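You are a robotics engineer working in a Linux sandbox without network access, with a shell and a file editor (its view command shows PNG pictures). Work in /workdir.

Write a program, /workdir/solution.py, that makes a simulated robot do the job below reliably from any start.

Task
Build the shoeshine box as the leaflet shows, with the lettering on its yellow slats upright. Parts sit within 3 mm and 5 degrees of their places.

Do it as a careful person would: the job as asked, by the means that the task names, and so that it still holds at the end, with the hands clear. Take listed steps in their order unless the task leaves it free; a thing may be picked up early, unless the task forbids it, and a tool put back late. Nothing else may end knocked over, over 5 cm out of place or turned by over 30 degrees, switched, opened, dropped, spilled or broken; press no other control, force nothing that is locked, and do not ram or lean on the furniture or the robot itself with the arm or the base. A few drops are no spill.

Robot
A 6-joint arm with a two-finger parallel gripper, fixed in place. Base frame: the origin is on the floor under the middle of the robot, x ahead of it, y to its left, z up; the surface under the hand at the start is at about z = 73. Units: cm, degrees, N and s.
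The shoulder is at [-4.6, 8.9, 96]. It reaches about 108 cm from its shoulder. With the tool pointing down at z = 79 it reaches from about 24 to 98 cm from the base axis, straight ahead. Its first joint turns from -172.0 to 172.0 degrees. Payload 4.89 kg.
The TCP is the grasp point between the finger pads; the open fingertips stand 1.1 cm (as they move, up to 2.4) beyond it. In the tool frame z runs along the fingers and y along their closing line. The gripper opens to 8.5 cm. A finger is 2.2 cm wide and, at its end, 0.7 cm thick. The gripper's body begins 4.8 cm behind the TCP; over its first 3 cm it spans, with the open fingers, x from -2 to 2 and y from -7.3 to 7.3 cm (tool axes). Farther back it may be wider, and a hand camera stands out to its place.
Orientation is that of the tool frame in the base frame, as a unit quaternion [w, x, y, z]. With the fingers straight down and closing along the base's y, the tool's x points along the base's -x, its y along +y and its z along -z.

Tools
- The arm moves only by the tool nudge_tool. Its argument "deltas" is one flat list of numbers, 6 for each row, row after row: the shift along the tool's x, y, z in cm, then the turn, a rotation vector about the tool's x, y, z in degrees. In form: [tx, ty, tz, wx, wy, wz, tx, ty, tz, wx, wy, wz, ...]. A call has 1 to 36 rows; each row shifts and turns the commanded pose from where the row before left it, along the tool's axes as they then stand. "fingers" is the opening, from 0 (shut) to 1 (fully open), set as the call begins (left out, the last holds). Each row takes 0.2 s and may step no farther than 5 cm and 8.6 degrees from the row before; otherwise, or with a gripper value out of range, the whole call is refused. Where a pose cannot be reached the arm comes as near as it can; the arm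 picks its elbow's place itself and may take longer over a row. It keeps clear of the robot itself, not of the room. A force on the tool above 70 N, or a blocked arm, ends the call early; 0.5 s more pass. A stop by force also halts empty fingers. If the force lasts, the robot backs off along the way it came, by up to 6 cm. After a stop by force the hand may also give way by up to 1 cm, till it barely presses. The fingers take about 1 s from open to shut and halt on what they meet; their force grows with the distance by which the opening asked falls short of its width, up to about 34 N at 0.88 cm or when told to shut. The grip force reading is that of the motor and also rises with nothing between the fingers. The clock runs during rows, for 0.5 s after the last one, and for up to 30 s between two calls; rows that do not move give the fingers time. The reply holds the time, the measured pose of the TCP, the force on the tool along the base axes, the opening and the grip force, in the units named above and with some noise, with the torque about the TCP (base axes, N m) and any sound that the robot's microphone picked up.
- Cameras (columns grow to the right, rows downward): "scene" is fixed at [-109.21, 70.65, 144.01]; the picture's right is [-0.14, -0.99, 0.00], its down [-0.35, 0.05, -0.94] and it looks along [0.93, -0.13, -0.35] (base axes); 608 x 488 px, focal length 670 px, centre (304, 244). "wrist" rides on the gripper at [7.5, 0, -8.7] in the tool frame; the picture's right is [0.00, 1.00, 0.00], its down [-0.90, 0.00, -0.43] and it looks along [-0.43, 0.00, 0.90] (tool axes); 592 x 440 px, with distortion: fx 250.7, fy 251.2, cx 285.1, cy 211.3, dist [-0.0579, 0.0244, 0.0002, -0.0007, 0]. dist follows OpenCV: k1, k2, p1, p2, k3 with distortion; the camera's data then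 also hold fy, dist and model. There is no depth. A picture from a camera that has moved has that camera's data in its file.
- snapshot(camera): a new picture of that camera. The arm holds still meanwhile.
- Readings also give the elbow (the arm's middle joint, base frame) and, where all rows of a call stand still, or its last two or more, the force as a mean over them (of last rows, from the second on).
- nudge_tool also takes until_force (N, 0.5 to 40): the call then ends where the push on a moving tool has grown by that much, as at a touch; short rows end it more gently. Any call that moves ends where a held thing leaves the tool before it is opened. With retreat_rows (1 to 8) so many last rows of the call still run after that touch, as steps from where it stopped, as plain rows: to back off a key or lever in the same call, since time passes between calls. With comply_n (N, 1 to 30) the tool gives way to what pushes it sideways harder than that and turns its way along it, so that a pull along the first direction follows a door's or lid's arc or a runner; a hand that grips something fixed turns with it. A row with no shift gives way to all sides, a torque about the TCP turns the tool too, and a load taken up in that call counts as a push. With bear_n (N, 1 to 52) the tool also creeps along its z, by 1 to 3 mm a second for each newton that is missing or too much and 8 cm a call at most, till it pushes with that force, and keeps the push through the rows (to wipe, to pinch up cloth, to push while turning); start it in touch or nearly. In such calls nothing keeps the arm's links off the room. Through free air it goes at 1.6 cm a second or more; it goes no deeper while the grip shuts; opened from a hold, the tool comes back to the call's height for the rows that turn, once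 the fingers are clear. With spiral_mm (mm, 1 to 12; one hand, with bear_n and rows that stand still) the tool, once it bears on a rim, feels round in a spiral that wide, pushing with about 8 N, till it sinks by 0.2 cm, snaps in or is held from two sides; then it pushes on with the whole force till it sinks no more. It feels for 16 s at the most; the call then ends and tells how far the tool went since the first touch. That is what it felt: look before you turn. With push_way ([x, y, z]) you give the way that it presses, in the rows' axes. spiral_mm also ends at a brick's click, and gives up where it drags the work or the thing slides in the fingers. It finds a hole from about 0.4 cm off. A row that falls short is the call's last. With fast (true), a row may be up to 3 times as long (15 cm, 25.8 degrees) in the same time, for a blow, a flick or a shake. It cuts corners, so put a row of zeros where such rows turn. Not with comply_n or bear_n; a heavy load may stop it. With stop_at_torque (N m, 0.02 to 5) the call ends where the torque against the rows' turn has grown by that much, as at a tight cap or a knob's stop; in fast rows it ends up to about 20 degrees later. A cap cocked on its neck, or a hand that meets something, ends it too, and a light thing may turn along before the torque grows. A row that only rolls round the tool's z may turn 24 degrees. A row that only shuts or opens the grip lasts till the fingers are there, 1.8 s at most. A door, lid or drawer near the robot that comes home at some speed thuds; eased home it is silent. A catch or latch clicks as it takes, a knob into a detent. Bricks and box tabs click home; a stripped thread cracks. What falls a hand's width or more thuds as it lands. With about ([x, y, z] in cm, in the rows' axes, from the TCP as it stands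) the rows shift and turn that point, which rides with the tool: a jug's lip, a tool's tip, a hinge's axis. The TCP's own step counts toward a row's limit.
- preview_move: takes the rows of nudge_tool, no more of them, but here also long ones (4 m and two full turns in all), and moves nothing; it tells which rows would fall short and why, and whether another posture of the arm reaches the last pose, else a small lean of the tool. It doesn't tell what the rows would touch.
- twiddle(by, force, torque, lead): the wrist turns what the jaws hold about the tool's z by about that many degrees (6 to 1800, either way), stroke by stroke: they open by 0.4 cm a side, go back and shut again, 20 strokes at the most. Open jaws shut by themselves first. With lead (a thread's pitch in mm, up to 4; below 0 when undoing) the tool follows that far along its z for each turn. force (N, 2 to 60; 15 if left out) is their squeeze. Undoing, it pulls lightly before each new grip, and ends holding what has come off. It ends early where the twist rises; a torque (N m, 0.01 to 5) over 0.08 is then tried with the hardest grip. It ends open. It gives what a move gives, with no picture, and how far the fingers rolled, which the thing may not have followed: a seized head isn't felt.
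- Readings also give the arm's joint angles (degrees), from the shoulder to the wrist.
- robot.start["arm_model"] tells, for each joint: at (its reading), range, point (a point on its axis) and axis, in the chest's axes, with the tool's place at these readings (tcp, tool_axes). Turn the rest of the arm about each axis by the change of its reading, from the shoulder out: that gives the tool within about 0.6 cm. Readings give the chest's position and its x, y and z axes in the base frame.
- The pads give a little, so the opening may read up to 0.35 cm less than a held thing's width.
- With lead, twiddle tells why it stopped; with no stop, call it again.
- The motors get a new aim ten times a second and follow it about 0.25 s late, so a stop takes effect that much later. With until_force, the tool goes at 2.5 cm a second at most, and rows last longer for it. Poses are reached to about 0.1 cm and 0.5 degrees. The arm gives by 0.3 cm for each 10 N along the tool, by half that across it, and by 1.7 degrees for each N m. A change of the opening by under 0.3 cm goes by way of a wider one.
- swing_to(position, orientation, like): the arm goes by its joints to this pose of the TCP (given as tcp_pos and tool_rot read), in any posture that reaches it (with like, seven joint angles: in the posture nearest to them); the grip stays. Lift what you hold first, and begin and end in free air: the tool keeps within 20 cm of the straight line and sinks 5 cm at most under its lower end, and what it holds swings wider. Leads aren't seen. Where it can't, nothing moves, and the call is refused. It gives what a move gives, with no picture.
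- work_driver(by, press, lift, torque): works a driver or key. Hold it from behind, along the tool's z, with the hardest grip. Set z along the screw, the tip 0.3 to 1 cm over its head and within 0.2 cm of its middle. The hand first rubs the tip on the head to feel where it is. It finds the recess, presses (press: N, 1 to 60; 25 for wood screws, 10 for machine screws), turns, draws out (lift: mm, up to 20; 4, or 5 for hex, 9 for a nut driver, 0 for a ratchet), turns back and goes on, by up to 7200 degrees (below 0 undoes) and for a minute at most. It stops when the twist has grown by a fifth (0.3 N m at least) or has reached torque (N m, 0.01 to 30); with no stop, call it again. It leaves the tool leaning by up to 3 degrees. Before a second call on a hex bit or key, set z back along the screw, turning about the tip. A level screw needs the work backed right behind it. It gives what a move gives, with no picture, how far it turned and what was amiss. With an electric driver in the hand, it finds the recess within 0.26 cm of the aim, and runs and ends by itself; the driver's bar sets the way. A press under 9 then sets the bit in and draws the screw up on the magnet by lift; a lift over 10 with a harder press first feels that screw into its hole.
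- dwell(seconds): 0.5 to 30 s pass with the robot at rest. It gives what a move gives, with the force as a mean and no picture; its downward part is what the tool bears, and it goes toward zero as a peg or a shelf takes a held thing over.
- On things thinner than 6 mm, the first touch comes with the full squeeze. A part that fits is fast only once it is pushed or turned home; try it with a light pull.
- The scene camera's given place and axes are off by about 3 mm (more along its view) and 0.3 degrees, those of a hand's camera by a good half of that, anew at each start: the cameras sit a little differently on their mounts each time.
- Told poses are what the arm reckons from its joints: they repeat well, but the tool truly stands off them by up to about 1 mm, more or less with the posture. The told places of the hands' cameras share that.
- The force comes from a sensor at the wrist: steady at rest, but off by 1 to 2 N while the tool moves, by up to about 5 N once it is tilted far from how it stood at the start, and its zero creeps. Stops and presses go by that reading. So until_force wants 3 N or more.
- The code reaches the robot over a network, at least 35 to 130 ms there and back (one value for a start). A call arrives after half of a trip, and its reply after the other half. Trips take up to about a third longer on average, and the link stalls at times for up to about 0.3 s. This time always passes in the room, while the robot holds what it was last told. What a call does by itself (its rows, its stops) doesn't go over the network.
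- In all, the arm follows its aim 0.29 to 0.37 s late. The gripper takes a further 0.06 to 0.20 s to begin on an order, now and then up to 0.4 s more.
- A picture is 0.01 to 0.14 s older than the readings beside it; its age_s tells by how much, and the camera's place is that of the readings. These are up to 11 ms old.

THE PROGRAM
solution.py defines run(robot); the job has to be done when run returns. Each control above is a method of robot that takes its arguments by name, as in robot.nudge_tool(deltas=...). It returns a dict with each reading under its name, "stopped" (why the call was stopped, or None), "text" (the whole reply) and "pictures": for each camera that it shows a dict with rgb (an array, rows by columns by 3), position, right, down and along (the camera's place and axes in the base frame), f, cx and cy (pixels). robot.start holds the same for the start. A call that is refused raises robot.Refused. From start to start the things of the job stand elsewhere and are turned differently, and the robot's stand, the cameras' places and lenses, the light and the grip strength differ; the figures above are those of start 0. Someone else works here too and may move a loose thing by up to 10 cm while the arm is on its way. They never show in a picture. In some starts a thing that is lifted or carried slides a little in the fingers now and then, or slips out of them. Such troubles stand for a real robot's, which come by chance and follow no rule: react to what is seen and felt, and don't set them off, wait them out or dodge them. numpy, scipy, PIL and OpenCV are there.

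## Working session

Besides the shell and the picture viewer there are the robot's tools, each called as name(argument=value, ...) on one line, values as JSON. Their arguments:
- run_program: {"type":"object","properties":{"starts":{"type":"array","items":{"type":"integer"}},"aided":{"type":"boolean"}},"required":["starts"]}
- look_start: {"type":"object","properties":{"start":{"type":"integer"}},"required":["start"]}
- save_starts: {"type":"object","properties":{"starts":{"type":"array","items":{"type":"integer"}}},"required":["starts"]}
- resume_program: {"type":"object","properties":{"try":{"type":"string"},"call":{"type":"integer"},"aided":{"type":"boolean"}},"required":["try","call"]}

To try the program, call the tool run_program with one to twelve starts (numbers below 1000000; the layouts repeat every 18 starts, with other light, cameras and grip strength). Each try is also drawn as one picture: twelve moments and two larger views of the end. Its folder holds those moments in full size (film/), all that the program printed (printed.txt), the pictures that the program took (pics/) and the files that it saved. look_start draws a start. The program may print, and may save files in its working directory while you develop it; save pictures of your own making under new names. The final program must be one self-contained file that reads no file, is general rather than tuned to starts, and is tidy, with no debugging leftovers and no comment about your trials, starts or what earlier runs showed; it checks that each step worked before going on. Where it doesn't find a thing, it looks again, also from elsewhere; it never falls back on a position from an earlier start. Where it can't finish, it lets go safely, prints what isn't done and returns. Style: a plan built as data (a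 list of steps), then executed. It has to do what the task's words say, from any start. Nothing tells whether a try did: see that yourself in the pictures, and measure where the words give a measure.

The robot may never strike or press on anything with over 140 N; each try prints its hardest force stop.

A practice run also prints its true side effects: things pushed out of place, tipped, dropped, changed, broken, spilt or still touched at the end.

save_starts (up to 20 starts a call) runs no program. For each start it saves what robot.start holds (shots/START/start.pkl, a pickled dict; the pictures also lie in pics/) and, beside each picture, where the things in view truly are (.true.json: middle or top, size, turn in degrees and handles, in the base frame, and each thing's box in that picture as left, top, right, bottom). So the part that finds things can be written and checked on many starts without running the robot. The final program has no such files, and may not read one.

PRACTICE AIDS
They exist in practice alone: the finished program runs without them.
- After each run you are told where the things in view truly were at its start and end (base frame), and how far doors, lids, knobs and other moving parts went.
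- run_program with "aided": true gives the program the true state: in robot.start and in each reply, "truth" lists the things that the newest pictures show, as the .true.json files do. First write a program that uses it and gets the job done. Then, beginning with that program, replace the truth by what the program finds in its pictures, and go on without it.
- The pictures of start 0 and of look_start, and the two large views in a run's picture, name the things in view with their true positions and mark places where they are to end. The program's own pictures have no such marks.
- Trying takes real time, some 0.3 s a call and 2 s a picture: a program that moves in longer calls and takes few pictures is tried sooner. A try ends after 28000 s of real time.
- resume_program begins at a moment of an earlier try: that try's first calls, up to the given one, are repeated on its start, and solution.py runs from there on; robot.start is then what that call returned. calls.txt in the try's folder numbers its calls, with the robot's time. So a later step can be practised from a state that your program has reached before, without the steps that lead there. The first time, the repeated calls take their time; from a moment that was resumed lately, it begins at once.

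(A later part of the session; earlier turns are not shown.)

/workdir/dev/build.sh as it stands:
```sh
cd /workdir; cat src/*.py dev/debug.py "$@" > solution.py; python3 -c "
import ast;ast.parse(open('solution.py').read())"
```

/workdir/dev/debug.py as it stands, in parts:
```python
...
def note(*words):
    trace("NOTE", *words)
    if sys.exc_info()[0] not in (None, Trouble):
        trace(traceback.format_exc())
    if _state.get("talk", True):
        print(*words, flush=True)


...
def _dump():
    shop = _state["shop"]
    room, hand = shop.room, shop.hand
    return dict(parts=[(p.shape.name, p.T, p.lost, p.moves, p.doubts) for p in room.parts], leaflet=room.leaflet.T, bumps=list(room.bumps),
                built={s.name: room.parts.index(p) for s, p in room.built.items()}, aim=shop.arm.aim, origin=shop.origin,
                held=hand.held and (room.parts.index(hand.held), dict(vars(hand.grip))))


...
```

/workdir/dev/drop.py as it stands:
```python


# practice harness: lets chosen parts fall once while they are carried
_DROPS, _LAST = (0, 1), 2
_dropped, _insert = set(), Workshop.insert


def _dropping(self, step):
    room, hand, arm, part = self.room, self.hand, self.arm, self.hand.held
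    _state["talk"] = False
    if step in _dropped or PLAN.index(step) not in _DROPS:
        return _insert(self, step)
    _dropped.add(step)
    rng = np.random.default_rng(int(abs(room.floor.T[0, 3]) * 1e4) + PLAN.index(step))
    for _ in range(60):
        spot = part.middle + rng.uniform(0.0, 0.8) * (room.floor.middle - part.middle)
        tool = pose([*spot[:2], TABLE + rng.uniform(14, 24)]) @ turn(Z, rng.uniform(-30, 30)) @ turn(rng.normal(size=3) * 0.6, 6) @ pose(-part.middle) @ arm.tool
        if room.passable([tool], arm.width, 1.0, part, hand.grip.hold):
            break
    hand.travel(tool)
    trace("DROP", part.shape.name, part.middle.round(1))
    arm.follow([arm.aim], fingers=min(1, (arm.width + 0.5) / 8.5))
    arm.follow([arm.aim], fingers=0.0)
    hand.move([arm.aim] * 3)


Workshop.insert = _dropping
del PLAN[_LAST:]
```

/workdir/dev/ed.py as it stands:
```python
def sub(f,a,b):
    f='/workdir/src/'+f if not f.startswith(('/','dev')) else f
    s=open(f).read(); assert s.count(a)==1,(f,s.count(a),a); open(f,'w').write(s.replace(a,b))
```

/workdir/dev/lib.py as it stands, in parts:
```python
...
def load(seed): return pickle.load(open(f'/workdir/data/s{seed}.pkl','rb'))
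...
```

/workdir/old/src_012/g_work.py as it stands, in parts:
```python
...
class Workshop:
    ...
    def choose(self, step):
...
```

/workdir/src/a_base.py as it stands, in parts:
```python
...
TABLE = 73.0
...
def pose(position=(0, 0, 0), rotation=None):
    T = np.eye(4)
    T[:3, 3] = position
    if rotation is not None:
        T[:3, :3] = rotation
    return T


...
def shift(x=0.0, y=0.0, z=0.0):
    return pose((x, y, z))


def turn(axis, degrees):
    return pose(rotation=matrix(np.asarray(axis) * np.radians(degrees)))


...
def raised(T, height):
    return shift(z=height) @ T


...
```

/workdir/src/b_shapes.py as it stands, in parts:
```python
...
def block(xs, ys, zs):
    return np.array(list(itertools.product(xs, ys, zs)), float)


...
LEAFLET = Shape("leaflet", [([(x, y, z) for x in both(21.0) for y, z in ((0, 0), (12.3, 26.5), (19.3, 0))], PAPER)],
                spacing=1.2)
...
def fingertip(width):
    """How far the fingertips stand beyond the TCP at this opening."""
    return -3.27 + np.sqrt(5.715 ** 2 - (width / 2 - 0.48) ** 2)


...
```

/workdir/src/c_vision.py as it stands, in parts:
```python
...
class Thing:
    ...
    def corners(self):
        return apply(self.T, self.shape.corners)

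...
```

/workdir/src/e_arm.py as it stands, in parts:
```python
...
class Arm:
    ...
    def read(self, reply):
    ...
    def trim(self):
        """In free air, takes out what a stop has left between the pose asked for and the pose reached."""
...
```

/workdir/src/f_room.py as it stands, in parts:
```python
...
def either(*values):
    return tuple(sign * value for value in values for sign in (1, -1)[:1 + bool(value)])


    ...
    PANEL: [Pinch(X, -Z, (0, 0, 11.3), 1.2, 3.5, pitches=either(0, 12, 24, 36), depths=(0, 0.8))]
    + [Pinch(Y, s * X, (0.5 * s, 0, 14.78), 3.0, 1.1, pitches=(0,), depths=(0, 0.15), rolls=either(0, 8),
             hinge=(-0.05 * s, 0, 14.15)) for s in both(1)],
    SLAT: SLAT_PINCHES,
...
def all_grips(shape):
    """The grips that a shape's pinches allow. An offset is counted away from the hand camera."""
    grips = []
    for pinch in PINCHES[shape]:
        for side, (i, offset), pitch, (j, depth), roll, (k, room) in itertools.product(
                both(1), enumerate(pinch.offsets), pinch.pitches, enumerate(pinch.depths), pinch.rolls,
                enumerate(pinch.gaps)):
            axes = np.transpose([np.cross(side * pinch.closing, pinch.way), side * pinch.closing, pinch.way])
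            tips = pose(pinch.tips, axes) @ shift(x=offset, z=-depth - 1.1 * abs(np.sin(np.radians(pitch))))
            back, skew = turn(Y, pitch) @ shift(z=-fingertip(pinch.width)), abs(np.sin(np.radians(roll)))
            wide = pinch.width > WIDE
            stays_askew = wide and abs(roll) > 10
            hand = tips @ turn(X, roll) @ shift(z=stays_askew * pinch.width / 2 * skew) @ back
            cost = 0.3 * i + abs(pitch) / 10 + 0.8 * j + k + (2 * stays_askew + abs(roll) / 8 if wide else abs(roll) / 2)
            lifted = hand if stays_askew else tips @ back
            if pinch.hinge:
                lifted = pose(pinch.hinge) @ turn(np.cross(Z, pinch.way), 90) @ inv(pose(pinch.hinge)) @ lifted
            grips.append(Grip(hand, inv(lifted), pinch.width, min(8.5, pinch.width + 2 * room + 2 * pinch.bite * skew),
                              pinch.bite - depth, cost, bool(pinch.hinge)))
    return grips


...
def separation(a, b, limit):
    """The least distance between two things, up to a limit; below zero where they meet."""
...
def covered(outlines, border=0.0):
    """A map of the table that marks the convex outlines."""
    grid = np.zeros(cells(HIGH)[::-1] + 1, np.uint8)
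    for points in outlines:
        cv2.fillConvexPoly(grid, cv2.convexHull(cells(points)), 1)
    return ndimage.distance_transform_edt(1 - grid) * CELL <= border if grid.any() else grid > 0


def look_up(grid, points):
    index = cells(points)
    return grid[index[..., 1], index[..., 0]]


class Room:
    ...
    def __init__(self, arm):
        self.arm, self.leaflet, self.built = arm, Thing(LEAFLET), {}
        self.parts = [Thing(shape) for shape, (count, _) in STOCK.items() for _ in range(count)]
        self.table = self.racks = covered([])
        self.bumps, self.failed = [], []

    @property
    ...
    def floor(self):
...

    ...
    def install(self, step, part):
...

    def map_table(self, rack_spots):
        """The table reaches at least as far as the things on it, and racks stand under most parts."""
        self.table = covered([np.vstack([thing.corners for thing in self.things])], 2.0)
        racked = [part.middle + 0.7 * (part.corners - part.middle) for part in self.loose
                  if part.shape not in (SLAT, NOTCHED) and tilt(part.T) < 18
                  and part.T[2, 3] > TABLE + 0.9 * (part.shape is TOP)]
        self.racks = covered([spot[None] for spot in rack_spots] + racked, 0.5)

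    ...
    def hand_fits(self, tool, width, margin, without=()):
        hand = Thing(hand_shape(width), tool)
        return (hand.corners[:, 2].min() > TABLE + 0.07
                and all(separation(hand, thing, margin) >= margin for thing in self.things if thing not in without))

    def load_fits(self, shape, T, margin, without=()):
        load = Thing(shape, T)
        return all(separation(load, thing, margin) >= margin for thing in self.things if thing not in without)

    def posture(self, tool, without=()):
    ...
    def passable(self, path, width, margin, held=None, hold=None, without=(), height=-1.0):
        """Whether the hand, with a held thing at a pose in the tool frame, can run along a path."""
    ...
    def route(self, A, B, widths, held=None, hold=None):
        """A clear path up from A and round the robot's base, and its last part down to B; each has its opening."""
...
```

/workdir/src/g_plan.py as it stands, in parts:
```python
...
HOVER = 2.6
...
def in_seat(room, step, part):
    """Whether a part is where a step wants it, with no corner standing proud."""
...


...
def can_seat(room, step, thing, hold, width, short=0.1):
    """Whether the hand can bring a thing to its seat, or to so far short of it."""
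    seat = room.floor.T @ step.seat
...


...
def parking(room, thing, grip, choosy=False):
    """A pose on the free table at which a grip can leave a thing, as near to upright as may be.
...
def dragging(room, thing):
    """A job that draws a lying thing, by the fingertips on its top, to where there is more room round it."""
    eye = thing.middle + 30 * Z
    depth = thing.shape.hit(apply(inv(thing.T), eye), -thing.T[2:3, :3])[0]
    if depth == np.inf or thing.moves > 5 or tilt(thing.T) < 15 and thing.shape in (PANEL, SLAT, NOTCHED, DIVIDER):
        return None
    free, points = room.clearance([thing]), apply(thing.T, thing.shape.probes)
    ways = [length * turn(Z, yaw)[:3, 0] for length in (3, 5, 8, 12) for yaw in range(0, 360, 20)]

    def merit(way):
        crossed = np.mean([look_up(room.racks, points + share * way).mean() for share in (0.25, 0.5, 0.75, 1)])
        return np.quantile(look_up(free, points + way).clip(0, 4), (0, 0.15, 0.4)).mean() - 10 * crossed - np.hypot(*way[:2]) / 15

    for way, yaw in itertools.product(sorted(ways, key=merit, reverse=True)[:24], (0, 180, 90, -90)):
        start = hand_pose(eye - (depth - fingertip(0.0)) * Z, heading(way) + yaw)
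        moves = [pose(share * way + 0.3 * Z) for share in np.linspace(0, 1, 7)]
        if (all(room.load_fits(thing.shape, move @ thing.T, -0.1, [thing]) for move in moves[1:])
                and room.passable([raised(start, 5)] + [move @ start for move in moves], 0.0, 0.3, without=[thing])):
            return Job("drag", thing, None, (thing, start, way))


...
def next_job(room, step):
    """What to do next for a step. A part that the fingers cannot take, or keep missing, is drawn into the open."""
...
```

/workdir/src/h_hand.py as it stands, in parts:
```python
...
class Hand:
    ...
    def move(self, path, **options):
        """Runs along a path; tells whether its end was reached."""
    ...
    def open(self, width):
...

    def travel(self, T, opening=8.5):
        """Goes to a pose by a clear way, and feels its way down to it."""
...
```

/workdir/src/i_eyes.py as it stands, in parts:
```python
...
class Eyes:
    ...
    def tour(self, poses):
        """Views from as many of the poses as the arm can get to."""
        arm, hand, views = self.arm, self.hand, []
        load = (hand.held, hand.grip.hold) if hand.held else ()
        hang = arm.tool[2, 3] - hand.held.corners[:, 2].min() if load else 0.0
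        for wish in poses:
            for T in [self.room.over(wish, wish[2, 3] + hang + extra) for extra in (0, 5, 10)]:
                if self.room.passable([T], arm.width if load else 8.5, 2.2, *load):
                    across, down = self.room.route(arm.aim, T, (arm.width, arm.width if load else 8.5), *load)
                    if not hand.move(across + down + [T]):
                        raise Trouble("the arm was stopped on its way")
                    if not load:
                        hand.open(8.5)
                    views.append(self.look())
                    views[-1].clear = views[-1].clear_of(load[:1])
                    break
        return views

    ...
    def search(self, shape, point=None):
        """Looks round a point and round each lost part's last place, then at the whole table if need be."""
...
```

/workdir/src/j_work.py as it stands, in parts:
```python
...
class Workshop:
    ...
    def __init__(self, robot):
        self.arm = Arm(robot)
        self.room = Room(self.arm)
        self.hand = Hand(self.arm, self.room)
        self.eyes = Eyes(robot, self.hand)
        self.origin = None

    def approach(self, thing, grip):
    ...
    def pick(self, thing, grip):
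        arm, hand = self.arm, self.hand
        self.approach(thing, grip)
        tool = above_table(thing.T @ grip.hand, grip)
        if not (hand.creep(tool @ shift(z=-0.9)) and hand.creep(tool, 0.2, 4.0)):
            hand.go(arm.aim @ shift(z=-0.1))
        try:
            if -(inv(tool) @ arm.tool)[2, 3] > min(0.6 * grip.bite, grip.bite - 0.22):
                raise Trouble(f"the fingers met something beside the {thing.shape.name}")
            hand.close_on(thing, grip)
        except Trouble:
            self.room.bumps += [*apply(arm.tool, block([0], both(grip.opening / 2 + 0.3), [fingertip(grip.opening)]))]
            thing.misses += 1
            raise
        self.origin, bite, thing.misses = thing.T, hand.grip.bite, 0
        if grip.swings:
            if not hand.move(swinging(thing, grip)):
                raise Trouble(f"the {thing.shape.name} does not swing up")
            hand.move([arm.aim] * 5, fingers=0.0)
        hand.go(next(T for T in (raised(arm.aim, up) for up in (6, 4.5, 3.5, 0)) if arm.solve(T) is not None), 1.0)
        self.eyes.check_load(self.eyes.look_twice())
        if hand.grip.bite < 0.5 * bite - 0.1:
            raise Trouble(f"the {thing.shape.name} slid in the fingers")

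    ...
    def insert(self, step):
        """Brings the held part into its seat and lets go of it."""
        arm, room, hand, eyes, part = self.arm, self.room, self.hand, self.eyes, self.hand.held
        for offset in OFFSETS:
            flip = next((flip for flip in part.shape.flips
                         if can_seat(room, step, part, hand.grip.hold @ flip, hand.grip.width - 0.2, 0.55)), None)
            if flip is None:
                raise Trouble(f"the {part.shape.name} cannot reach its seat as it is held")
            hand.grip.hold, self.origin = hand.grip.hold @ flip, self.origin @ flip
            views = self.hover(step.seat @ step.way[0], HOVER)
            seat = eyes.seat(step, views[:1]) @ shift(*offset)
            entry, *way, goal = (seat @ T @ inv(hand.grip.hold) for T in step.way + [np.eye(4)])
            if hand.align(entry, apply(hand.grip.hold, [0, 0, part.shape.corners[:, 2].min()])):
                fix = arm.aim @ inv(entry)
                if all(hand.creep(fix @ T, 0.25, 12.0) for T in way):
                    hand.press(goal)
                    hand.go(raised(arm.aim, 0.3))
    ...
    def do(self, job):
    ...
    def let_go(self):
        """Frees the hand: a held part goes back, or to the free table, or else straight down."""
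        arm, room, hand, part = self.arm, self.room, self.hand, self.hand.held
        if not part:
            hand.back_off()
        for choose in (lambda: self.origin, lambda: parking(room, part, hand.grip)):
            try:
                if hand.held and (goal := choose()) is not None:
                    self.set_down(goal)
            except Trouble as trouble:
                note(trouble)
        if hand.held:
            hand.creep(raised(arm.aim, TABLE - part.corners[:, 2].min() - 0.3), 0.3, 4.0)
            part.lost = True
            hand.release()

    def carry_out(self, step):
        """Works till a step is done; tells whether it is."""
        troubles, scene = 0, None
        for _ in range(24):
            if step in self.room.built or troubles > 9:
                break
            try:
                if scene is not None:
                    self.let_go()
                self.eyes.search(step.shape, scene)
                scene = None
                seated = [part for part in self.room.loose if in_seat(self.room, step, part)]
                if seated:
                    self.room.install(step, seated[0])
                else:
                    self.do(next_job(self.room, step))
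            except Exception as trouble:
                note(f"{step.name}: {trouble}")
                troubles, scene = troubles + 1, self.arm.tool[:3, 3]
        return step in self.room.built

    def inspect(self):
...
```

```bash
cd /workdir && cat > /tmp/e10.py <<'EOF'
exec(open('dev/ed.py').read())
# fence
sub('f_room.py','''        self.table = self.racks = covered([])
''','''        self.table = self.racks = covered([])
        self.indoors = ~self.table
''')
sub('f_room.py','''        """The table reaches at least as far as the things on it, and racks stand under most parts."""
        self.table = covered([np.vstack([thing.corners for thing in self.things])], 2.0)
''','''        """The table reaches at least as far as the things on it, racks stand under most parts,
        and there may be walls a little way beyond them."""
        self.table = covered([np.vstack([thing.corners for thing in self.things])], 2.0)
        front = block(self.arm.base[0] + np.array([0, 30]), self.arm.base[1] + np.array([0, 30]), [0])
        self.indoors = covered([np.vstack([front] + [thing.middle if thing.shape is LEAFLET else thing.corners
                                                     for thing in self.things])], 19.0)
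''')
sub('f_room.py','''        return (hand.corners[:, 2].min() > TABLE + 0.07
''','''        return (hand.corners[:, 2].min() > TABLE + 0.07 and look_up(self.indoors, hand.corners).all()
''')
sub('f_room.py','''        return all(separation(load, thing, margin) >= margin for thing in self.things if thing not in without)
''','''        return (look_up(self.indoors, load.corners).all()
                and all(separation(load, thing, margin) >= margin for thing in self.things if thing not in without))
''')
sub('i_eyes.py','''                    if not load:
                        hand.open(8.5)
''','''                    if not load:
                        hand.open(8.5)
                    arm.trim()
''')
# swing pinches
sub('f_room.py','''3.0, 1.1, pitches=(0,), depths=(0, 0.15), rolls=either(0, 8),
             hinge''','''3.0, 1.1, pitches=either(0, 12, 24), depths=(0, 0.15), rolls=either(0, 8),
             hinge''')
sub('f_room.py','''                lifted = pose(pinch.hinge) @ turn(np.cross(Z, pinch.way), 90) @ inv(pose(pinch.hinge)) @ lifted
''','''                swing = pose(pinch.hinge) @ turn(np.cross(Z, pinch.way), 90) @ inv(pose(pinch.hinge))
                lifted = swing @ tips @ shift(z=-fingertip(pinch.width))
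''')
sub('j_work.py','''        self.origin, bite, thing.misses = thing.T, hand.grip.bite, 0
''','''        self.origins, bite, thing.misses = [] if grip.swings else [thing.T], hand.grip.bite, 0
''')
sub('j_work.py','''        self.origin = None
''','''        self.origins = []
''')
sub('j_work.py','''hand.grip.hold, self.origin = hand.grip.hold @ flip, self.origin @ flip''','''hand.grip.hold, self.origins = hand.grip.hold @ flip, [origin @ flip for origin in self.origins]''')
sub('j_work.py','''        for choose in (lambda: self.origin, lambda: parking(room, part, hand.grip)):
            try:
                if hand.held and (goal := choose()) is not None:
''','''        for origin in self.origins + [None]:
            try:
                if hand.held and (goal := parking(room, part, hand.grip) if origin is None else origin) is not None:
''')
sub('dev/debug.py','origin=shop.origin','origin=shop.origins')
# drag
sub('g_plan.py','''    for way, yaw in itertools.product(sorted(ways, key=merit, reverse=True)[:24], (0, 180, 90, -90)):''',
'''    ways = [way for way in ways if look_up(room.table, points + way).mean() > 0.97]
    for way, yaw in itertools.product(sorted(ways, key=merit, reverse=True)[:24], (0, 180, 90, -90)):''')
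# carry_out
sub('j_work.py','''        troubles, scene = 0, None
        for _ in range(24):
            if step in self.room.built or troubles > 9:
                break
            try:
                if scene is not None:
                    self.let_go()
                self.eyes.search(step.shape, scene)
                scene = None
                seated = [part for part in self.room.loose if in_seat(self.room, step, part)]
                if seated:
                    self.room.install(step, seated[0])
                else:
                    self.do(next_job(self.room, step))
            except Exception as trouble:
                note(f"{step.name}: {trouble}")
                troubles, scene = troubles + 1, self.arm.tool[:3, 3]
        return step in self.room.built
''','''        room, patience, scene = self.room, 12, None
        for _ in range(24):
            if step in room.built or patience <= 0:
                break
            job = None
            try:
                if scene is not None:
                    self.let_go()
                self.eyes.search(step.shape, scene)
                scene = None
                if seated := [part for part in room.loose if in_seat(room, step, part)]:
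                    room.install(step, seated[0])
                else:
                    self.do(job := next_job(room, step))
            except Exception as trouble:
                note(f"{step.name}: {trouble}")
                wanted = next((part for part in room.loose if part.shape is step.shape), room.floor)
                patience, scene = (patience - 1, self.arm.tool[:3, 3]) if job else (patience - 3, wanted.middle)
        return step in room.built
''')
EOF
python /tmp/e10.py; sed -i 's/    if hasattr(room,.fence.): room.map_reach()/    pass/' dev/rp.py; python dev/rp.py 018_start57 147 1; grep -n "LOW\b" src/*.py | head -20; sed -n 1,60p src/d_scene.py
```

```text
end panel [69.143 21.616 74.902] [-0.972  0.006 -0.233] lift True finite 24
1.3 w3.0 o5.0 b1.10 slant 2 swing True fits [0, 1, 1, 1, 1] post [1, 1, 1] seat [True]
1.3 w3.0 o5.0 b1.10 slant 2 swing True fits [0, 1, 1, 1, 1] post [1, 1, 1] seat [True]
2.1 w3.0 o5.0 b0.95 slant 2 swing True fits [0, 1, 1, 1, 1] post [1, 1, 1] seat [True]
2.1 w3.0 o5.0 b0.95 slant 2 swing True fits [0, 1, 1, 1, 1] post [1, 1, 1] seat [True]
2.3 w3.0 o4.2 b1.10 slant 2 swing True fits [0, 1, 1, 1, 1] post [1, 1, 1] seat [True]
2.3 w3.0 o4.2 b1.10 slant 2 swing True fits [0, 1, 1, 1, 1] post [1, 1, 1] seat [True]
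2.9 w3.0 o5.0 b1.10 slant 11 swing True fits [1, 1, 1, 1, 1] post [1, 1, 1] seat [True]
2.9 w3.0 o5.0 b1.10 slant 11 swing True fits [1, 1, 1, 1, 1] post [1, 1, 1] seat [True]
3.1 w3.0 o4.2 b0.95 slant 2 swing True fits [0, 1, 1, 1, 1] post [1, 1, 1] seat [True]
3.1 w3.0 o4.2 b0.95 slant 2 swing True fits [0, 1, 1, 1, 1] post [1, 1, 1] seat [True]
3.3 w3.0 o3.7 b1.10 slant 2 swing True fits [0, 1, 1, 1, 1] post [1, 1, 1] seat [True]
3.3 w3.0 o3.7 b1.10 slant 2 swing True fits [0, 1, 1, 1, 1] post [1, 1, 1] seat [True]
park sole tread (7.05, 5.7, 0.35000000000000003)  6
src/a_base.py:15:LOW, HIGH, CELL = np.array([-30.0, -15.0]), np.array([110.0, 110.0]), 0.5  # the mapped area and its grain
src/b_shapes.py:143:BLUE, RED, YELLOW, BROWN, TAN, PAPER, DARK = range(7)
src/b_shapes.py:148:SLAT = Shape("yellow slat", [(bevelled(both(10.35), both(0.4), 1.75, -1.75), YELLOW)], flips=(Z,))
src/c_vision.py:7:           YELLOW: (62, 78, (0.28, 0.48, 8, 9)), BROWN: (44, 54, (0.12, 0.28, 8, 9)),
src/c_vision.py:295:    def __init__(self, views, low=LOW, high=HIGH, without=()):
src/f_room.py:134:    return np.clip(np.rint((points[..., :2] - LOW) / CELL), 0, (HIGH - LOW) / CELL).astype(np.int32)
src/g_plan.py:223:    centres = block(np.arange(LOW[0], HIGH[0], 1.5), np.arange(LOW[1], HIGH[1], 1.5), [0])
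src/i_eyes.py:177:        low, high = np.maximum(LOW, point[:2] - reach), np.minimum(HIGH, point[:2] + reach)
src/i_eyes.py:204:                self.review(views, np.r_[(LOW + HIGH) / 2, TABLE], 75.0, 0.3)


# ---------------------------------------------------------------- the scene

def lying(height, axis=X, degrees=0):
    return shift(z=TABLE + height) @ turn(axis, degrees)


# How many there are of each shape, and the ways that it usually lies.
STOCK = {
    PANEL: (2, [lying(1.6)]),
    FLOOR: (1, [lying(0.8)]),
    DIVIDER: (3, [lying(0.5)]),
    TOP: (1, [lying(1.0), lying(2.1)]),
    NOTCHED: (2, [lying(2.0), lying(0.6, X, 90), lying(1.8, X, 50)]),
    SLAT: (2, [lying(2.0), lying(0.6, X, 90), lying(1.8, X, 50)]),
    SOLE: (1, [lying(1.0), lying(1.6)]),
    HEEL: (1, [lying(1.0), lying(1.6)]),
}


def tumbled(shape, levels):
    """The many ways that a shape may lie after a fall, on things as high as the levels."""
    rolls = [turn(Y if shape.half[0] < 1.5 else X, degrees) for degrees in range(-150, 181, 30)]
    rolls += [turn(X if shape.half[0] < 1.5 else Y, degrees) for degrees in (-90, -30, -12, 12, 30, 90)]
    ways = []
    for T in rolls:
        if not any(np.allclose((T @ flip)[2], other[2], atol=0.01) for other in ways for flip in shape.flips):
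            ways.append(T)
    return [raised(T, TABLE + level - apply(T, shape.corners)[:, 2].min()) for T in ways for level in levels]


# Moves that leave a shape's outline nearly the same.
REVERSALS = {PANEL: turn(Z, 180), NOTCHED: turn(X, 180), SOLE: turn(Z, 180), HEEL: turn(Z, 180)}
ROCKING = [turn(axis, degrees) for axis in (X, Y) for degrees in both(10)]
SLIPS = {DIVIDER: [shift(y=y) for y in both(1.5)], SOLE: ROCKING, HEEL: ROCKING}


def overlap(thing, other):
    """How deep two things reach into each other, where they do."""
    if np.linalg.norm(thing.middle - other.middle) > thing.shape.radius + other.shape.radius:
        return 0.0
    return max(np.mean(b.distance(apply(a.T, a.shape.skin[:200])) < 0.15) for a, b in ((thing, other), (other, thing)))


def lettering(thing, views, others):
    """Above zero if a slat's lettering stands upright in its frame, below if it is upside down."""
    ink = cv2.GaussianBlur(np.float32([[c == "#" for c in row] for row in LETTERING]), (0, 0), 1.0, sigmaY=0.3)
    ink = (ink - ink.mean(1, keepdims=True)) - (ink - ink.mean(1, keepdims=True))[::-1, ::-1]
    x, z = np.meshgrid(np.linspace(-6, 6, ink.shape[1]), np.linspace(1.05, -1.05, ink.shape[0]))
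    total = 0.0
    for view in views:
        toward = unit(apply(inv(thing.T), view.camera[:3, 3]))[1]
        side = np.sign(toward)
        points = apply(thing.T, np.c_[-side * x.ravel(), np.full(x.size, 0.42 * side), z.ravel()])
        free = view.shows(points) & ~hidden(view, points, [other for other in others if other is not thing])
        if abs(toward) > 0.2 and free.mean() > 0.3:
            free, shade = free.reshape(x.shape), sample(view.image, view.project(points)[0].reshape(*x.shape, 2))[..., 0]
            shade = (shade - (shade * free).sum(1, keepdims=True) / (free.sum(1, keepdims=True) + 1e-6)) * free
            total -= (unit(shade.ravel()) @ unit(ink.ravel())) * abs(toward)
```

```bash
cd /workdir && (timeout 560 python dev/t5.py 4 18 19 20 21 23 24 25 26 > /tmp/a.txt 2>&1 &) ; timeout 560 python dev/t5.py 27 28 29 30 31 32 33 34 35 > /tmp/b.txt 2>&1; sleep 6; cat /tmp/a.txt /tmp/b.txt
python - <<'EOF'
exec(open('/workdir/dev/ed.py').read())
sub('dev/drop.py','_DROPS, _LAST = (0, 1), 2','_DROPS, _LAST = (6, 8), 9')
sub('dev/drop.py','''    for _ in range(60):
        spot = part.middle + rng.uniform(0.0, 0.8) * (room.floor.middle - part.middle)
        tool = pose([*spot[:2], TABLE + rng.uniform(14, 24)]) @ turn(Z, rng.uniform(-30, 30)) @ turn(rng.normal(size=3) * 0.6, 6) @ pose(-part.middle) @ arm.tool
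        if room.passable([tool], arm.width, 1.0, part, hand.grip.hold):
            break
    hand.travel(tool)
''','''    flip = next(flip for flip in part.shape.flips if can_seat(room, step, part, hand.grip.hold @ flip, hand.grip.width - 0.2, 0.55))
    goal = raised(room.floor.T @ step.seat @ step.way[0], HOVER) @ inv(hand.grip.hold @ flip)
    across, down = room.route(arm.aim, goal, (arm.width, arm.width), part, hand.grip.hold)
    path = across + down
    hand.move(path[:max(1, int(rng.uniform(0.0, 0.9) * len(path)))])
''')
sub('dev/rp.py','    pass\n','    room.map_table([]); room.table,room.racks=table,racks\n')
EOF
sh dev/build.sh dev/drop.py
```

```text
4 11s 0.0 0.0 0.0 0.0 0.0 1.6 2.3 2.3 0.0 0.3 0.1 1.4
18 10s [lean yellow  1.8 at [13.  0.] up 1] [park yellow  0.8 w0.8 0>0] 0.0 0.0 0.0 0.0 0.0 0.0 2.3 2.3 0.0 0.0 0.1 0.2
19 7s 0.0 0.0 0.0 0.0 0.0 0.0 2.3 2.3 0.0 1.6 2.5 0.2
20 7s 0.0 0.0 0.6 0.0 0.0 0.0 2.3 2.3 0.0 2.8 0.1 0.1
21 17s [park sole tr 7.7 w5.7 10>0] 0.0 0.0 0.0 0.0 0.0 0.0 2.3 2.3 0.1 3.2 4.3(b1.2) 0.0
23 10s [park sole tr 6.8 w5.7 20>0] 0.0 0.0 0.0 5.2(b0.8) 0.0 0.8 2.3 2.3 0.0 1.7 2.5 0.0
24 7s [lean yellow  1.8 at [-0. -8.] up 1] 0.0 0.0 0.8 0.1 2.0 0.0 2.3 2.3 0.0 1.4 0.1 0.1
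25 8s [lean notched 9.6 at [-6. -8.] up 1] 0.0 0.0 1.2 0.0 2.8 0.0 2.3 2.3 0.0 0.3 0.4 0.8
26 9s [lean yellow  0.0 at [0. 8.] up 1] 0.0 0.0 0.8 5.8(b0.8) 0.0 0.8 2.3 2.3 0.0 0.8 1.7 0.1
27 15s [lean yellow  1.6 at [ 0. -8.] up 1] 0.0 0.0 0.8 0.0 0.0 0.0 2.3 2.3 0.0 3.2(b0.8) 4.1 0.1
28 8s 0.0 0.0 0.0 0.0 0.0 0.0 2.3 2.4 0.0 0.0 0.1 0.0
29 7s 0.0 0.0 0.0 0.1 0.0 0.0 2.3 2.3 0.0 0.0 0.1 0.0
30 9s [lean notched 2.1 at [0. 8.] up 1] 0.0 0.0 0.0 0.0 2.8 0.0 2.3 2.3 0.0 0.8 2.1 0.2
31 6s 0.0 0.0 0.6 0.0 0.0 0.0 2.3 2.3 0.0 1.9(b0.8) 0.1 0.0
32 8s 0.0 0.0 0.1 0.0 0.0 0.0 2.3 2.3 0.0 2.3(b0.8) 0.1 0.1
33 12s [lean notched 3.4 at [0. 8.] up 1] 0.0 0.0 0.0 0.0 2.8 0.0 2.3 2.3 0.0 1.6 3.2 0.1
34 7s 0.0 0.0 0.8 2.0 0.0 0.0 2.3 2.3 0.0 1.6 0.1 0.1
35 8s 0.0 0.0 0.1 0.0 0.0 0.0 2.3 2.3 0.0 0.3 0.5 1.6
```

run_program(starts=[55,56,58,64,65,46], aided=true)

```text
start 55: the program ran to its end; ended at 918 s after 493 calls; force stops 0; side effects: none; picture: runs/019_start55/film.png
truly, at the start (base frame, cm): floor board middle [35.4, 47.4, 73.8], turned 166.0 degrees; end panel middle [46.4, 23.9, 81.4], turned -45.0 degrees; end panel middle [51.7, 18.6, 81.4], turned -45.0 degrees; yellow slat middle [19.1, 56.2, 75.2], turned 45.0 degrees; notched slat middle [12.7, 62.5, 75.2], turned 45.0 degrees; yellow slat middle [15.9, 59.4, 75.2], turned 45.0 degrees; notched slat middle [9.5, 65.7, 75.2], turned 45.0 degrees; divider middle [58.3, 37.5, 77.6], turned -45.0 degrees; divider middle [61.7, 34.1, 77.6], turned -45.0 degrees; divider middle [65.1, 30.7, 77.6], turned -45.0 degrees; top board middle [0.5, 76.5, 74.6], turned 9.0 degrees; sole tread middle [31.4, 78.4, 74.3], turned 70.0 degrees; heel tread middle [21.7, 85.7, 74.5], turned 168.0 degrees
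truly, at the end (base frame, cm): floor board middle [35.4, 47.4, 73.8], turned 166.0 degrees; end panel middle [45.7, 44.8, 81.3], turned 166.0 degrees; end panel middle [25.0, 49.9, 81.4], turned -14.0 degrees; yellow slat middle [33.8, 41.5, 76.3], turned 166.0 degrees; notched slat middle [33.9, 41.5, 79.8], turned 166.0 degrees; divider middle [40.2, 46.0, 78.7], turned -14.0 degrees; divider middle [30.4, 48.5, 78.7], turned -14.0 degrees; divider middle [35.3, 47.2, 78.7], turned -14.0 degrees; top board middle [0.5, 76.5, 74.6], turned 9.0 degrees; sole tread middle [31.4, 78.4, 74.3], turned 70.0 degrees; heel tread middle [21.7, 85.7, 74.5], turned 168.0 degrees

start 56: the program ran to its end; ended at 1051 s after 523 calls; force stops 0; side effects: none; picture: runs/019_start56/film.png
truly, at the start (base frame, cm): floor board middle [42.3, 45.9, 73.8], turned 162.0 degrees; end panel middle [57.0, 27.4, 81.4], turned -45.0 degrees; end panel middle [62.3, 22.1, 81.4], turned -45.0 degrees; yellow slat middle [29.7, 59.7, 75.2], turned 45.0 degrees; notched slat middle [23.3, 66.1, 75.2], turned 45.0 degrees; yellow slat middle [26.5, 62.9, 75.2], turned 45.0 degrees; notched slat middle [20.1, 69.3, 75.2], turned 45.0 degrees; divider middle [68.9, 41.0, 77.6], turned -45.0 degrees; divider middle [72.3, 37.6, 77.6], turned -45.0 degrees; divider middle [75.7, 34.2, 77.6], turned -45.0 degrees; top board middle [8.4, 75.9, 74.7], turned 4.0 degrees; sole tread middle [42.1, 74.1, 74.5], turned -45.0 degrees; heel tread middle [50.0, 66.6, 74.5], turned -119.0 degrees
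truly, at the end (base frame, cm): floor board middle [42.3, 45.8, 73.8], turned 163.0 degrees; end panel middle [52.5, 42.6, 81.4], turned 163.0 degrees; end panel middle [32.2, 49.0, 81.4], turned -17.0 degrees; yellow slat middle [44.2, 51.5, 76.3], turned 162.0 degrees; notched slat middle [44.3, 51.5, 79.8], turned 163.0 degrees; yellow slat middle [40.6, 40.1, 76.3], turned 162.0 degrees; notched slat middle [40.7, 40.1, 79.8], turned 163.0 degrees; divider middle [42.6, 45.9, 78.7], turned 163.0 degrees; divider middle [47.3, 44.3, 78.7], turned -17.0 degrees; divider middle [37.7, 47.4, 78.7], turned -17.0 degrees; top board middle [11.9, 60.0, 73.7], turned -44.0 degrees; sole tread middle [42.1, 74.1, 74.5], turned -45.0 degrees; heel tread middle [50.0, 66.6, 74.5], turned -119.0 degrees

start 58: the program ran to its end; ended at 802 s after 415 calls; force stops 0; side effects: none; picture: runs/019_start58/film.png
truly, at the start (base frame, cm): floor board middle [33.1, 36.0, 73.8], turned 39.0 degrees; end panel middle [42.9, 20.4, 81.4], turned -45.0 degrees; end panel middle [48.2, 15.1, 81.4], turned -45.0 degrees; yellow slat middle [20.4, 46.7, 74.7], turned 49.0 degrees; notched slat middle [8.9, 58.7, 75.2], turned 45.0 degrees; yellow slat middle [12.4, 52.5, 75.2], turned 49.0 degrees; notched slat middle [5.9, 65.8, 74.7], turned 43.0 degrees; divider middle [54.7, 33.9, 77.6], turned -45.0 degrees; divider middle [58.1, 30.5, 77.6], turned -45.0 degrees; divider middle [61.5, 27.2, 77.6], turned -45.0 degrees; top board middle [2.6, 69.8, 75.1], turned 45.0 degrees; sole tread middle [43.3, 52.7, 74.2], turned -46.0 degrees; heel tread middle [16.1, 82.9, 74.6], turned 111.0 degrees
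truly, at the end (base frame, cm): floor board middle [33.1, 36.0, 73.8], turned 39.0 degrees; end panel middle [24.9, 29.2, 81.4], turned 39.0 degrees; end panel middle [41.5, 42.7, 81.4], turned -141.0 degrees; yellow slat middle [37.0, 31.3, 76.3], turned 39.0 degrees; notched slat middle [37.1, 31.3, 79.8], turned -141.0 degrees; yellow slat middle [29.3, 40.6, 76.3], turned -141.0 degrees; notched slat middle [29.5, 40.7, 79.8], turned -141.0 degrees; divider middle [40.1, 40.0, 80.7], turned -159.0 degrees; divider middle [29.3, 32.9, 78.7], turned -141.0 degrees; divider middle [37.3, 39.0, 78.7], turned 39.0 degrees; top board middle [2.6, 69.8, 75.1], turned 45.0 degrees; sole tread middle [43.3, 52.7, 74.2], turned -46.0 degrees; heel tread middle [16.1, 82.9, 74.6], turned 111.0 degrees

start 64: the program ran to its end; ended at 3555 s after 1796 calls; force stops 0; side effects: none; picture: runs/019_start64/film.png
truly, at the start (base frame, cm): floor board middle [45.0, 37.6, 73.8], turned -140.0 degrees; end panel middle [53.5, 16.8, 81.4], turned -45.0 degrees; end panel middle [58.8, 11.5, 81.4], turned -45.0 degrees; yellow slat middle [33.2, 46.6, 74.7], turned 38.0 degrees; notched slat middle [19.8, 55.5, 75.2], turned 45.0 degrees; yellow slat middle [22.9, 52.3, 75.2], turned 45.0 degrees; notched slat middle [16.6, 58.7, 75.2], turned 45.0 degrees; divider middle [65.3, 30.4, 77.6], turned -45.0 degrees; divider middle [68.7, 27.0, 77.6], turned -45.0 degrees; divider middle [72.1, 23.6, 77.6], turned -45.0 degrees; top board middle [13.2, 66.3, 75.1], turned 45.0 degrees; sole tread middle [38.6, 63.5, 74.5], turned -45.0 degrees; heel tread middle [37.6, 84.6, 74.5], turned -148.0 degrees
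truly, at the end (base frame, cm): floor board middle [45.0, 37.5, 73.8], turned -140.0 degrees; end panel middle [36.9, 30.7, 81.4], turned 40.0 degrees; end panel middle [53.1, 44.4, 81.4], turned -140.0 degrees; yellow slat middle [49.0, 32.9, 76.3], turned 40.0 degrees; notched slat middle [49.0, 32.9, 79.8], turned 40.0 degrees; yellow slat middle [41.1, 42.1, 76.3], turned -140.0 degrees; notched slat middle [41.1, 42.1, 79.8], turned -140.0 degrees; divider middle [47.4, 38.9, 74.9], turned 117.0 degrees; divider middle [41.4, 34.2, 78.7], turned -140.0 degrees; divider middle [72.7, 24.1, 77.6], turned -45.0 degrees; top board middle [13.2, 66.3, 75.1], turned 45.0 degrees; sole tread middle [38.6, 63.5, 74.5], turned -45.0 degrees; heel tread middle [37.6, 84.6, 74.5], turned -148.0 degrees

start 65: the program ran to its end; ended at 780 s after 359 calls; force stops 0; side effects: none; picture: runs/019_start65/film.png
truly, at the start (base frame, cm): floor board middle [45.7, 32.4, 73.8], turned -147.0 degrees; end panel middle [57.0, 13.3, 81.4], turned -45.0 degrees; end panel middle [62.3, 8.0, 81.4], turned -45.0 degrees; yellow slat middle [32.4, 42.1, 74.7], turned 41.0 degrees; notched slat middle [23.3, 51.9, 75.2], turned 45.0 degrees; yellow slat middle [29.0, 48.8, 75.2], turned 45.0 degrees; notched slat middle [20.1, 55.1, 75.2], turned 45.0 degrees; divider middle [68.9, 26.9, 77.6], turned -45.0 degrees; divider middle [72.3, 23.5, 77.6], turned -45.0 degrees; divider middle [75.7, 20.1, 77.6], turned -45.0 degrees; top board middle [16.8, 62.7, 75.1], turned 45.0 degrees; sole tread middle [42.1, 60.0, 74.5], turned -45.0 degrees; heel tread middle [15.6, 77.8, 74.5], turned 77.0 degrees
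truly, at the end (base frame, cm): floor board middle [45.7, 32.4, 73.8], turned -147.0 degrees; end panel middle [36.7, 26.6, 81.4], turned 33.0 degrees; end panel middle [54.6, 38.2, 81.4], turned -147.0 degrees; yellow slat middle [49.0, 27.4, 76.3], turned -147.0 degrees; notched slat middle [49.0, 27.4, 79.8], turned 33.0 degrees; yellow slat middle [42.5, 37.5, 76.3], turned 33.0 degrees; notched slat middle [42.4, 37.5, 79.8], turned -147.0 degrees; divider middle [43.0, 29.7, 82.3], turned -170.0 degrees; divider middle [72.3, 23.5, 77.6], turned -45.0 degrees; divider middle [75.7, 20.1, 77.6], turned -45.0 degrees; top board middle [16.8, 62.7, 75.1], turned 45.0 degrees; sole tread middle [42.1, 60.0, 74.5], turned -45.0 degrees; heel tread middle [15.6, 77.8, 74.5], turned 77.0 degrees

start 46: the program ran to its end; ended at 765 s after 359 calls; force stops 0; side effects: none; picture: runs/019_start46/film.png
truly, at the start (base frame, cm): floor board middle [45.0, 37.6, 73.8], turned -140.0 degrees; end panel middle [53.5, 16.8, 81.4], turned -45.0 degrees; end panel middle [58.8, 11.5, 81.4], turned -45.0 degrees; yellow slat middle [33.2, 46.6, 74.7], turned 38.0 degrees; notched slat middle [19.8, 55.5, 75.2], turned 45.0 degrees; yellow slat middle [22.9, 52.3, 75.2], turned 45.0 degrees; notched slat middle [16.6, 58.7, 75.2], turned 45.0 degrees; divider middle [65.3, 30.4, 77.6], turned -45.0 degrees; divider middle [68.7, 27.0, 77.6], turned -45.0 degrees; divider middle [72.1, 23.6, 77.6], turned -45.0 degrees; top board middle [13.2, 66.3, 75.1], turned 45.0 degrees; sole tread middle [38.6, 63.5, 74.5], turned -45.0 degrees; heel tread middle [37.6, 84.6, 74.5], turned -148.0 degrees
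truly, at the end (base frame, cm): floor board middle [45.0, 37.6, 73.8], turned -140.0 degrees; end panel middle [36.2, 30.3, 81.4], turned 40.0 degrees; end panel middle [53.1, 44.5, 81.4], turned -140.0 degrees; yellow slat middle [48.9, 33.1, 76.3], turned 40.0 degrees; notched slat middle [48.9, 33.1, 79.8], turned 40.0 degrees; yellow slat middle [41.1, 42.3, 76.3], turned -140.0 degrees; notched slat middle [41.1, 42.3, 79.8], turned -140.0 degrees; divider middle [42.5, 34.6, 82.1], turned -163.0 degrees; divider middle [68.7, 27.0, 77.6], turned -45.0 degrees; divider middle [72.1, 23.6, 77.6], turned -45.0 degrees; top board middle [13.2, 66.3, 75.1], turned 45.0 degrees; sole tread middle [38.6, 63.5, 74.5], turned -45.0 degrees; heel tread middle [37.6, 84.6, 74.5], turned -148.0 degrees
```

```bash
cd /workdir; for s in 55 56 58 ; do echo == $s; sed -n '/DROP/,$p' runs/019_start$s/log.txt | grep -E "DROP|TRUTH|NOTE|JOB|found|closed|sits|set_down|loose" | cut -c1-140 | head -44; done
```

```text
== 55
[273] DROP divider [45.4 44.5 97.7]
[274] TRUTH divider [40.2, 45.9, 81.8] -14.0 29 off [ -5.21   1.46 -15.88]
[276] NOTE first divider: the divider slipped out of the fingers
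[286]   found divider [40.2 45.9 81.8] 166 up [ 0.07 -0.48  0.87] 0.83
[286] first divider JOB insert divider [40.2 45.9 81.8] tilt 29 cost 1.8 w 0.6 2.6 slant 17 1s
[296]   closed 0.61 [-0.3  -0.46  0.36] [-0.03 -0.09 -0.01]
[316]   sits first divider True [(0.85, 70), (0.44, 36)] [0.06 0.15 0.05] [ 0.7 -0.  -0.6]
[316] second divider JOB insert divider [61.6 34.  77.6] tilt 0 cost 2.3 w 0.6 2.6 slant 0 1s
[328]   closed 0.61 [-0.46  0.52  0.24] [-0.07  0.07  0.07]
[329] TRUTH divider [62.2, 34.6, 77.6] -45.0 0 off [-2.83  4.   -0.06]
[330] NOTE second divider: the divider slipped out of the fingers
[341]   found divider [62.1 34.5 77.6] 135 up [-0. -0.  1.] 0.84
[341] second divider JOB insert divider [62.1 34.5 77.6] tilt 0 cost 2.3 w 0.6 2.6 slant 0 1s
[352]   closed 0.61 [-0.31  0.35  1.02] [0.06 0.09 0.1 ]
[376]   sits second divider True [(0.79, 82), (0.37, 18)] [0.03 0.21 0.16] [-1.4  0.1 -0.2]
[376] third divider JOB insert divider [65.  30.6 77.7] tilt 0 cost 0.0 w 0.6 2.6 slant 0 0s
[388]   closed 0.61 [-0.4   0.81  0.48] [ 0.06  0.02 -0.03]
[392] DROP divider [49.5 42.3 97.7]
[393] TRUTH divider [58.7, 44.3, 75.3] -134.0 117 off [18.53 -1.84 -3.41]
[394] TRUTH divider [58.7, 44.3, 75.0] -45.0 91 off [18.53 -1.84 -3.71]
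[395] NOTE third divider: the divider slipped out of the fingers
[407]   found divider [58.7 44.3 75. ] 135 up [ 0.97  0.24 -0.02] 0.9
[407] third divider JOB hang_up divider [58.7 44.3 75. ] tilt 89 cost 1.0 w 2.35 3.6 slant 14 0s
[418]   closed 2.32 [-0.39 -0.1   0.37] [-0.04  0.11 -0.03]
[426]   set_down
[427] TRUTH divider [34.2, 47.5, 85.5] 166.0 54 off [-0.22  0.1  -0.51]
[431] TRUTH divider [32.2, 48.1, 79.9] 165.0 10 off [ 1.72 -0.35  1.2 ]
[433] third divider JOB insert divider [33.1 48.1 79.8] tilt 2 cost 2.0 w 0.6 1.3 slant 2 0s
[438] NOTE third divider: the divider is not where it was
[448]   found divider [32.4 48.  79.9] -15 up [ 0. -0.  1.] 0.83
[448] third divider JOB insert divider [32.4 48.  79.9] tilt 0 cost 3.0 w 0.6 1.8 slant 12 0s
[459]   closed 0.61 [ 0.17 -0.57  0.49] [0.05 0.01 0.  ]
[479]   sits third divider True [(0.79, 82), (0.5, 26)] [0.04 0.19 0.14] [-1.5  0.2 -0.2]
[490]   sits first end panel True [(0.67, 103), (0.68, 98), (0.68, 87), (0.86, 122), (0.82, 121)] [ 0.01 -0.   -0.03] [-0.2  0.1 -0.1]
[490]   sits second end panel True [(0.49, 71), (0.88, 111), (0.52, 90), (0.63, 95), (0.89, 108)] [-0.02 -0.   -0.06] [-0.  -0.3 -0.4]
[490]   sits first yellow slat True [(0.88, 48), (0.0, 0), (0.45, 33), (0.04, 26), (0.0, 0)] [-0.   -0.01  0.07] [ 0.8  0.1 -0.1]
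[490]   sits second yellow slat True [(0.08, 19), (0.05, 26), (0.77, 48), (0.0, 0), (0.0, 0)] [ 0.    0.01 -0.01] [-1.4  0.4 -0.1]
[490]   sits first notched slat True [(0.84, 95), (0.77, 53), (0.86, 94), (0.83, 79), (0.13, 10)] [ 0.06 -0.03 -0.  ] [ 0.3 -0.1  0. ]
[490]   sits second notched slat True [(0.67, 94), (0.7, 85), (0.92, 103), (0.54, 61), (0.2, 11)] [ 0.   -0.03  0.03] [-0.8  0.3 -0. ]
[490]   sits first divider True [(0.8, 82), (0.74, 65), (0.92, 86), (0.71, 73), (0.49, 28)] [-0.02 -0.14  0.03] [ 0.1  0.4 -0.5]
[490]   sits second divider True [(0.81, 85), (0.78, 71), (0.75, 81), (0.61, 66), (0.52, 17)] [-0.12 -0.04  0.03] [ 0.8  3.4 -0.5]
[490]   sits third divider True [(0.82, 82), (0.75, 73), (0.84, 81), (0.41, 73), (0.65, 22)] [-0.03 -0.12  0.02] [-0.1  0.  -0.2]
[493] NOTE The shoeshine box is built.
== 56
[253] DROP divider [69.  40.9 89.3]
[254] TRUTH divider [76.0, 45.4, 78.4] -98.0 72 off [3.69 7.83 0.77]
[255] TRUTH divider [76.4, 46.1, 78.0] -100.0 79 off [4.09 8.53 0.37]
[256] NOTE first divider: the divider slipped out of the fingers
[266]   loose divider True [(0.11, 108), (0.37, 105), (0.03, 97), (0.22, 107)] [0. 0. 0.] [-0.  0.  0.]
[266]   found divider [72.5 37.4 77.7] 135 up [ 0.06 -0.    1.  ] 0.68
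[289]   found divider [10.5 74.  78.6] 93 up [-0.13 -0.03  0.99] 0.43
[289] first divider JOB park top board [ 8.5 75.9 74.7] tilt 16 cost 3.9 w 5.6 8.1 slant 8 2s
[299]   closed 5.76 [-0.84  0.31 -0.07] [ 0.03 -0.13  0.05]
[302]   set_down
[314] TRUTH top board [11.9, 60.0, 73.7] -44.0 0 off [-0.1   0.03 -0.59]
[316] first divider JOB insert divider [72.5 37.4 77.7] tilt 3 cost 1.8 w 0.6 2.6 slant 12 1s
[328]   closed 0.6 [-3.01  1.75  0.46] [-0.04  0.08  0.06]
[332] TRUTH divider [76.2, 44.5, 75.0] -135.0 94 off [ 0.41 10.37 -2.65]
[350]   sits first divider True [(0.55, 70), (0.6, 26)] [ 0.05 -0.02  0.08] [0.7 0.2 0.2]
[350] second divider JOB insert divider [75.8 34.1 77.6] tilt 1 cost 2.3 w 0.6 2.6 slant 1 0s
[361]   closed 0.6 [-0.85  0.92  0.3 ] [ 0.12  0.02 -0.05]
[383]   sits second divider True [(0.85, 83), (0.46, 15)] [0.16 0.11 0.04] [0.3 0.4 0.2]
[383] third divider JOB insert divider [10.5 74.  78.6] tilt 8 cost 0.0 w 0.6 2.6 slant 8 0s
[389] NOTE third divider: the divider is not where it was
[422]   found divider [76.3 44.4 74.9] 47 up [ 0.98  0.21 -0.06] 0.91
[422] third divider JOB hang_up divider [76.3 44.4 74.9] tilt 87 cost 0.0 w 2.35 4.4 slant 12 0s
[432]   closed 2.33 [ 1.82 -2.12  5.89] [ 0.05 -0.17 -0.2 ]
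[439]   set_down
[445] TRUTH divider [39.6, 46.6, 79.9] 162.0 7 off [ 1.9  -0.62  1.17]
[447] third divider JOB insert divider [40.  46.6 79.9] tilt 1 cost 3.0 w 0.6 1.8 slant 12 0s
[458]   closed 0.6 [-1.41  0.19  0.36] [ 0.05 -0.04 -0.05]
[462] DROP divider [39.9 46.5 88.8]
[465] NOTE third divider: the divider slipped out of the fingers
[475]   loose top board False [(0.86, 128), (0.83, 54), (0.63, 177), (0.85, 66)] [ 0.11  0.01 -0.22] [ 6.9 -6.8 -0.1]
[475]   found divider [39.8 46.5 79.9] 162 up [-0.  0.  1.] 0.79
[475] third divider JOB insert divider [39.8 46.5 79.9] tilt 0 cost 3.0 w 0.6 1.8 slant 12 0s
[486]   closed 0.6 [ 0.44 -0.21 -0.14] [ 0.06 -0.05  0.01]
[511]   sits third divider True [(0.88, 70), (0.54, 21)] [0.09 0.14 0.03] [0.2 0.1 0.3]
[521]   sits first end panel True [(0.67, 108), (0.66, 83), (0.61, 97), (0.8, 134), (0.72, 117)] [ 0.02  0.01 -0.  ] [-0.1  0.3 -0. ]
[521]   sits second end panel True [(0.38, 89), (0.87, 111), (0.55, 99), (0.63, 88), (0.76, 103)] [-0.01 -0.   -0.08] [-0.1 -0.3  0.8]
[521]   sits first yellow slat True [(0.86, 48), (0.0, 0), (0.0, 0), (0.21, 12), (0.0, 0)] [-0.02 -0.06 -0.1 ] [ 1.1 -0.5 -0.3]
[521]   sits second yellow slat True [(0.02, 4), (0.33, 11), (0.79, 48), (0.0, 0), (0.47, 23)] [ 0.01  0.05 -0.03] [-1.   0.1 -0.3]
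[521]   sits first notched slat True [(0.84, 96), (0.69, 52), (0.71, 80), (0.7, 74), (0.0, 0)] [ 0.1  -0.04 -0.01] [ 0.8 -0.5  0. ]
[521]   sits second notched slat True [(0.69, 69), (0.57, 68), (0.88, 98), (0.48, 57), (0.19, 35)] [ 0.11  0.   -0.  ] [-2.2  0.5  0.1]
[521]   sits first divider True [(0.84, 83), (0.74, 65), (0.85, 88), (0.79, 71), (0.61, 26)] [0.15 0.02 0.06] [-0.1 -0.   0.1]
[521]   sits second divider True [(0.86, 81), (0.74, 70), (0.72, 81), (0.77, 65), (0.41, 15)] [0.02 0.1  0.  ] [0.3 1.2 0.1]
[521]   sits third divider True [(0.91, 88), (0.67, 75), (0.8, 81), (0.72, 71), (0.58, 21)] [0.18 0.1  0.01] [-0.2 -0.3  0.2]
[523] NOTE The shoeshine box is built.
== 58
[252] DROP divider [38.4 35.7 97.9]
[253] TRUTH divider [39.9, 39.6, 80.7] -162.0 76 off [  1.48   3.9  -17.18]
[255] NOTE first divider: the divider slipped out of the fingers
[293]   found divider [40.8 39.5 80.5] 14 up [-0.11 -0.98  0.19] 0.38
[293] first divider JOB insert divider [58.2 30.6 77.7] tilt 0 cost 2.3 w 0.6 2.6 slant 0 3s
[305]   closed 0.59 [-1.06  1.06 -0.13] [ 0.02  0.05 -0.03]
[330]   sits first divider True [(0.76, 82), (0.87, 44)] [0.07 0.05 0.03] [ 0.1  0.4 -0.2]
[330] second divider JOB insert divider [61.6 27.2 77.7] tilt 0 cost 2.3 w 0.6 2.6 slant 0 2s
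[343]   closed 0.59 [-0.07  1.37 -0.05] [-0.03  0.02 -0.05]
[356] TRUTH divider [40.1, 40.0, 80.7] -159.0 76 off [-0.72  0.47  0.22]
[367]   sits second divider True [(0.72, 83), (0.87, 58)] [ 0.13 -0.01  0.05] [-0.4  0.5 -0. ]
[367] third divider JOB park divider [40.8 39.5 80.5] tilt 79 cost 0.3 w 0.6 2.6 slant 13 2s
[371] NOTE third divider: the divider is not where it was
[382]   found divider [40.3 43.1 76.9] 38 up [ 0.83 -0.02 -0.56] 0.52
[382] NOTE third divider: no part can be taken to its seat
[392] NOTE third divider: no part can be taken to its seat
[401] NOTE third divider: no part can be taken to its seat
[412] NOTE third divider: no part can be taken to its seat
[415] NOTE Not done: third divider
```

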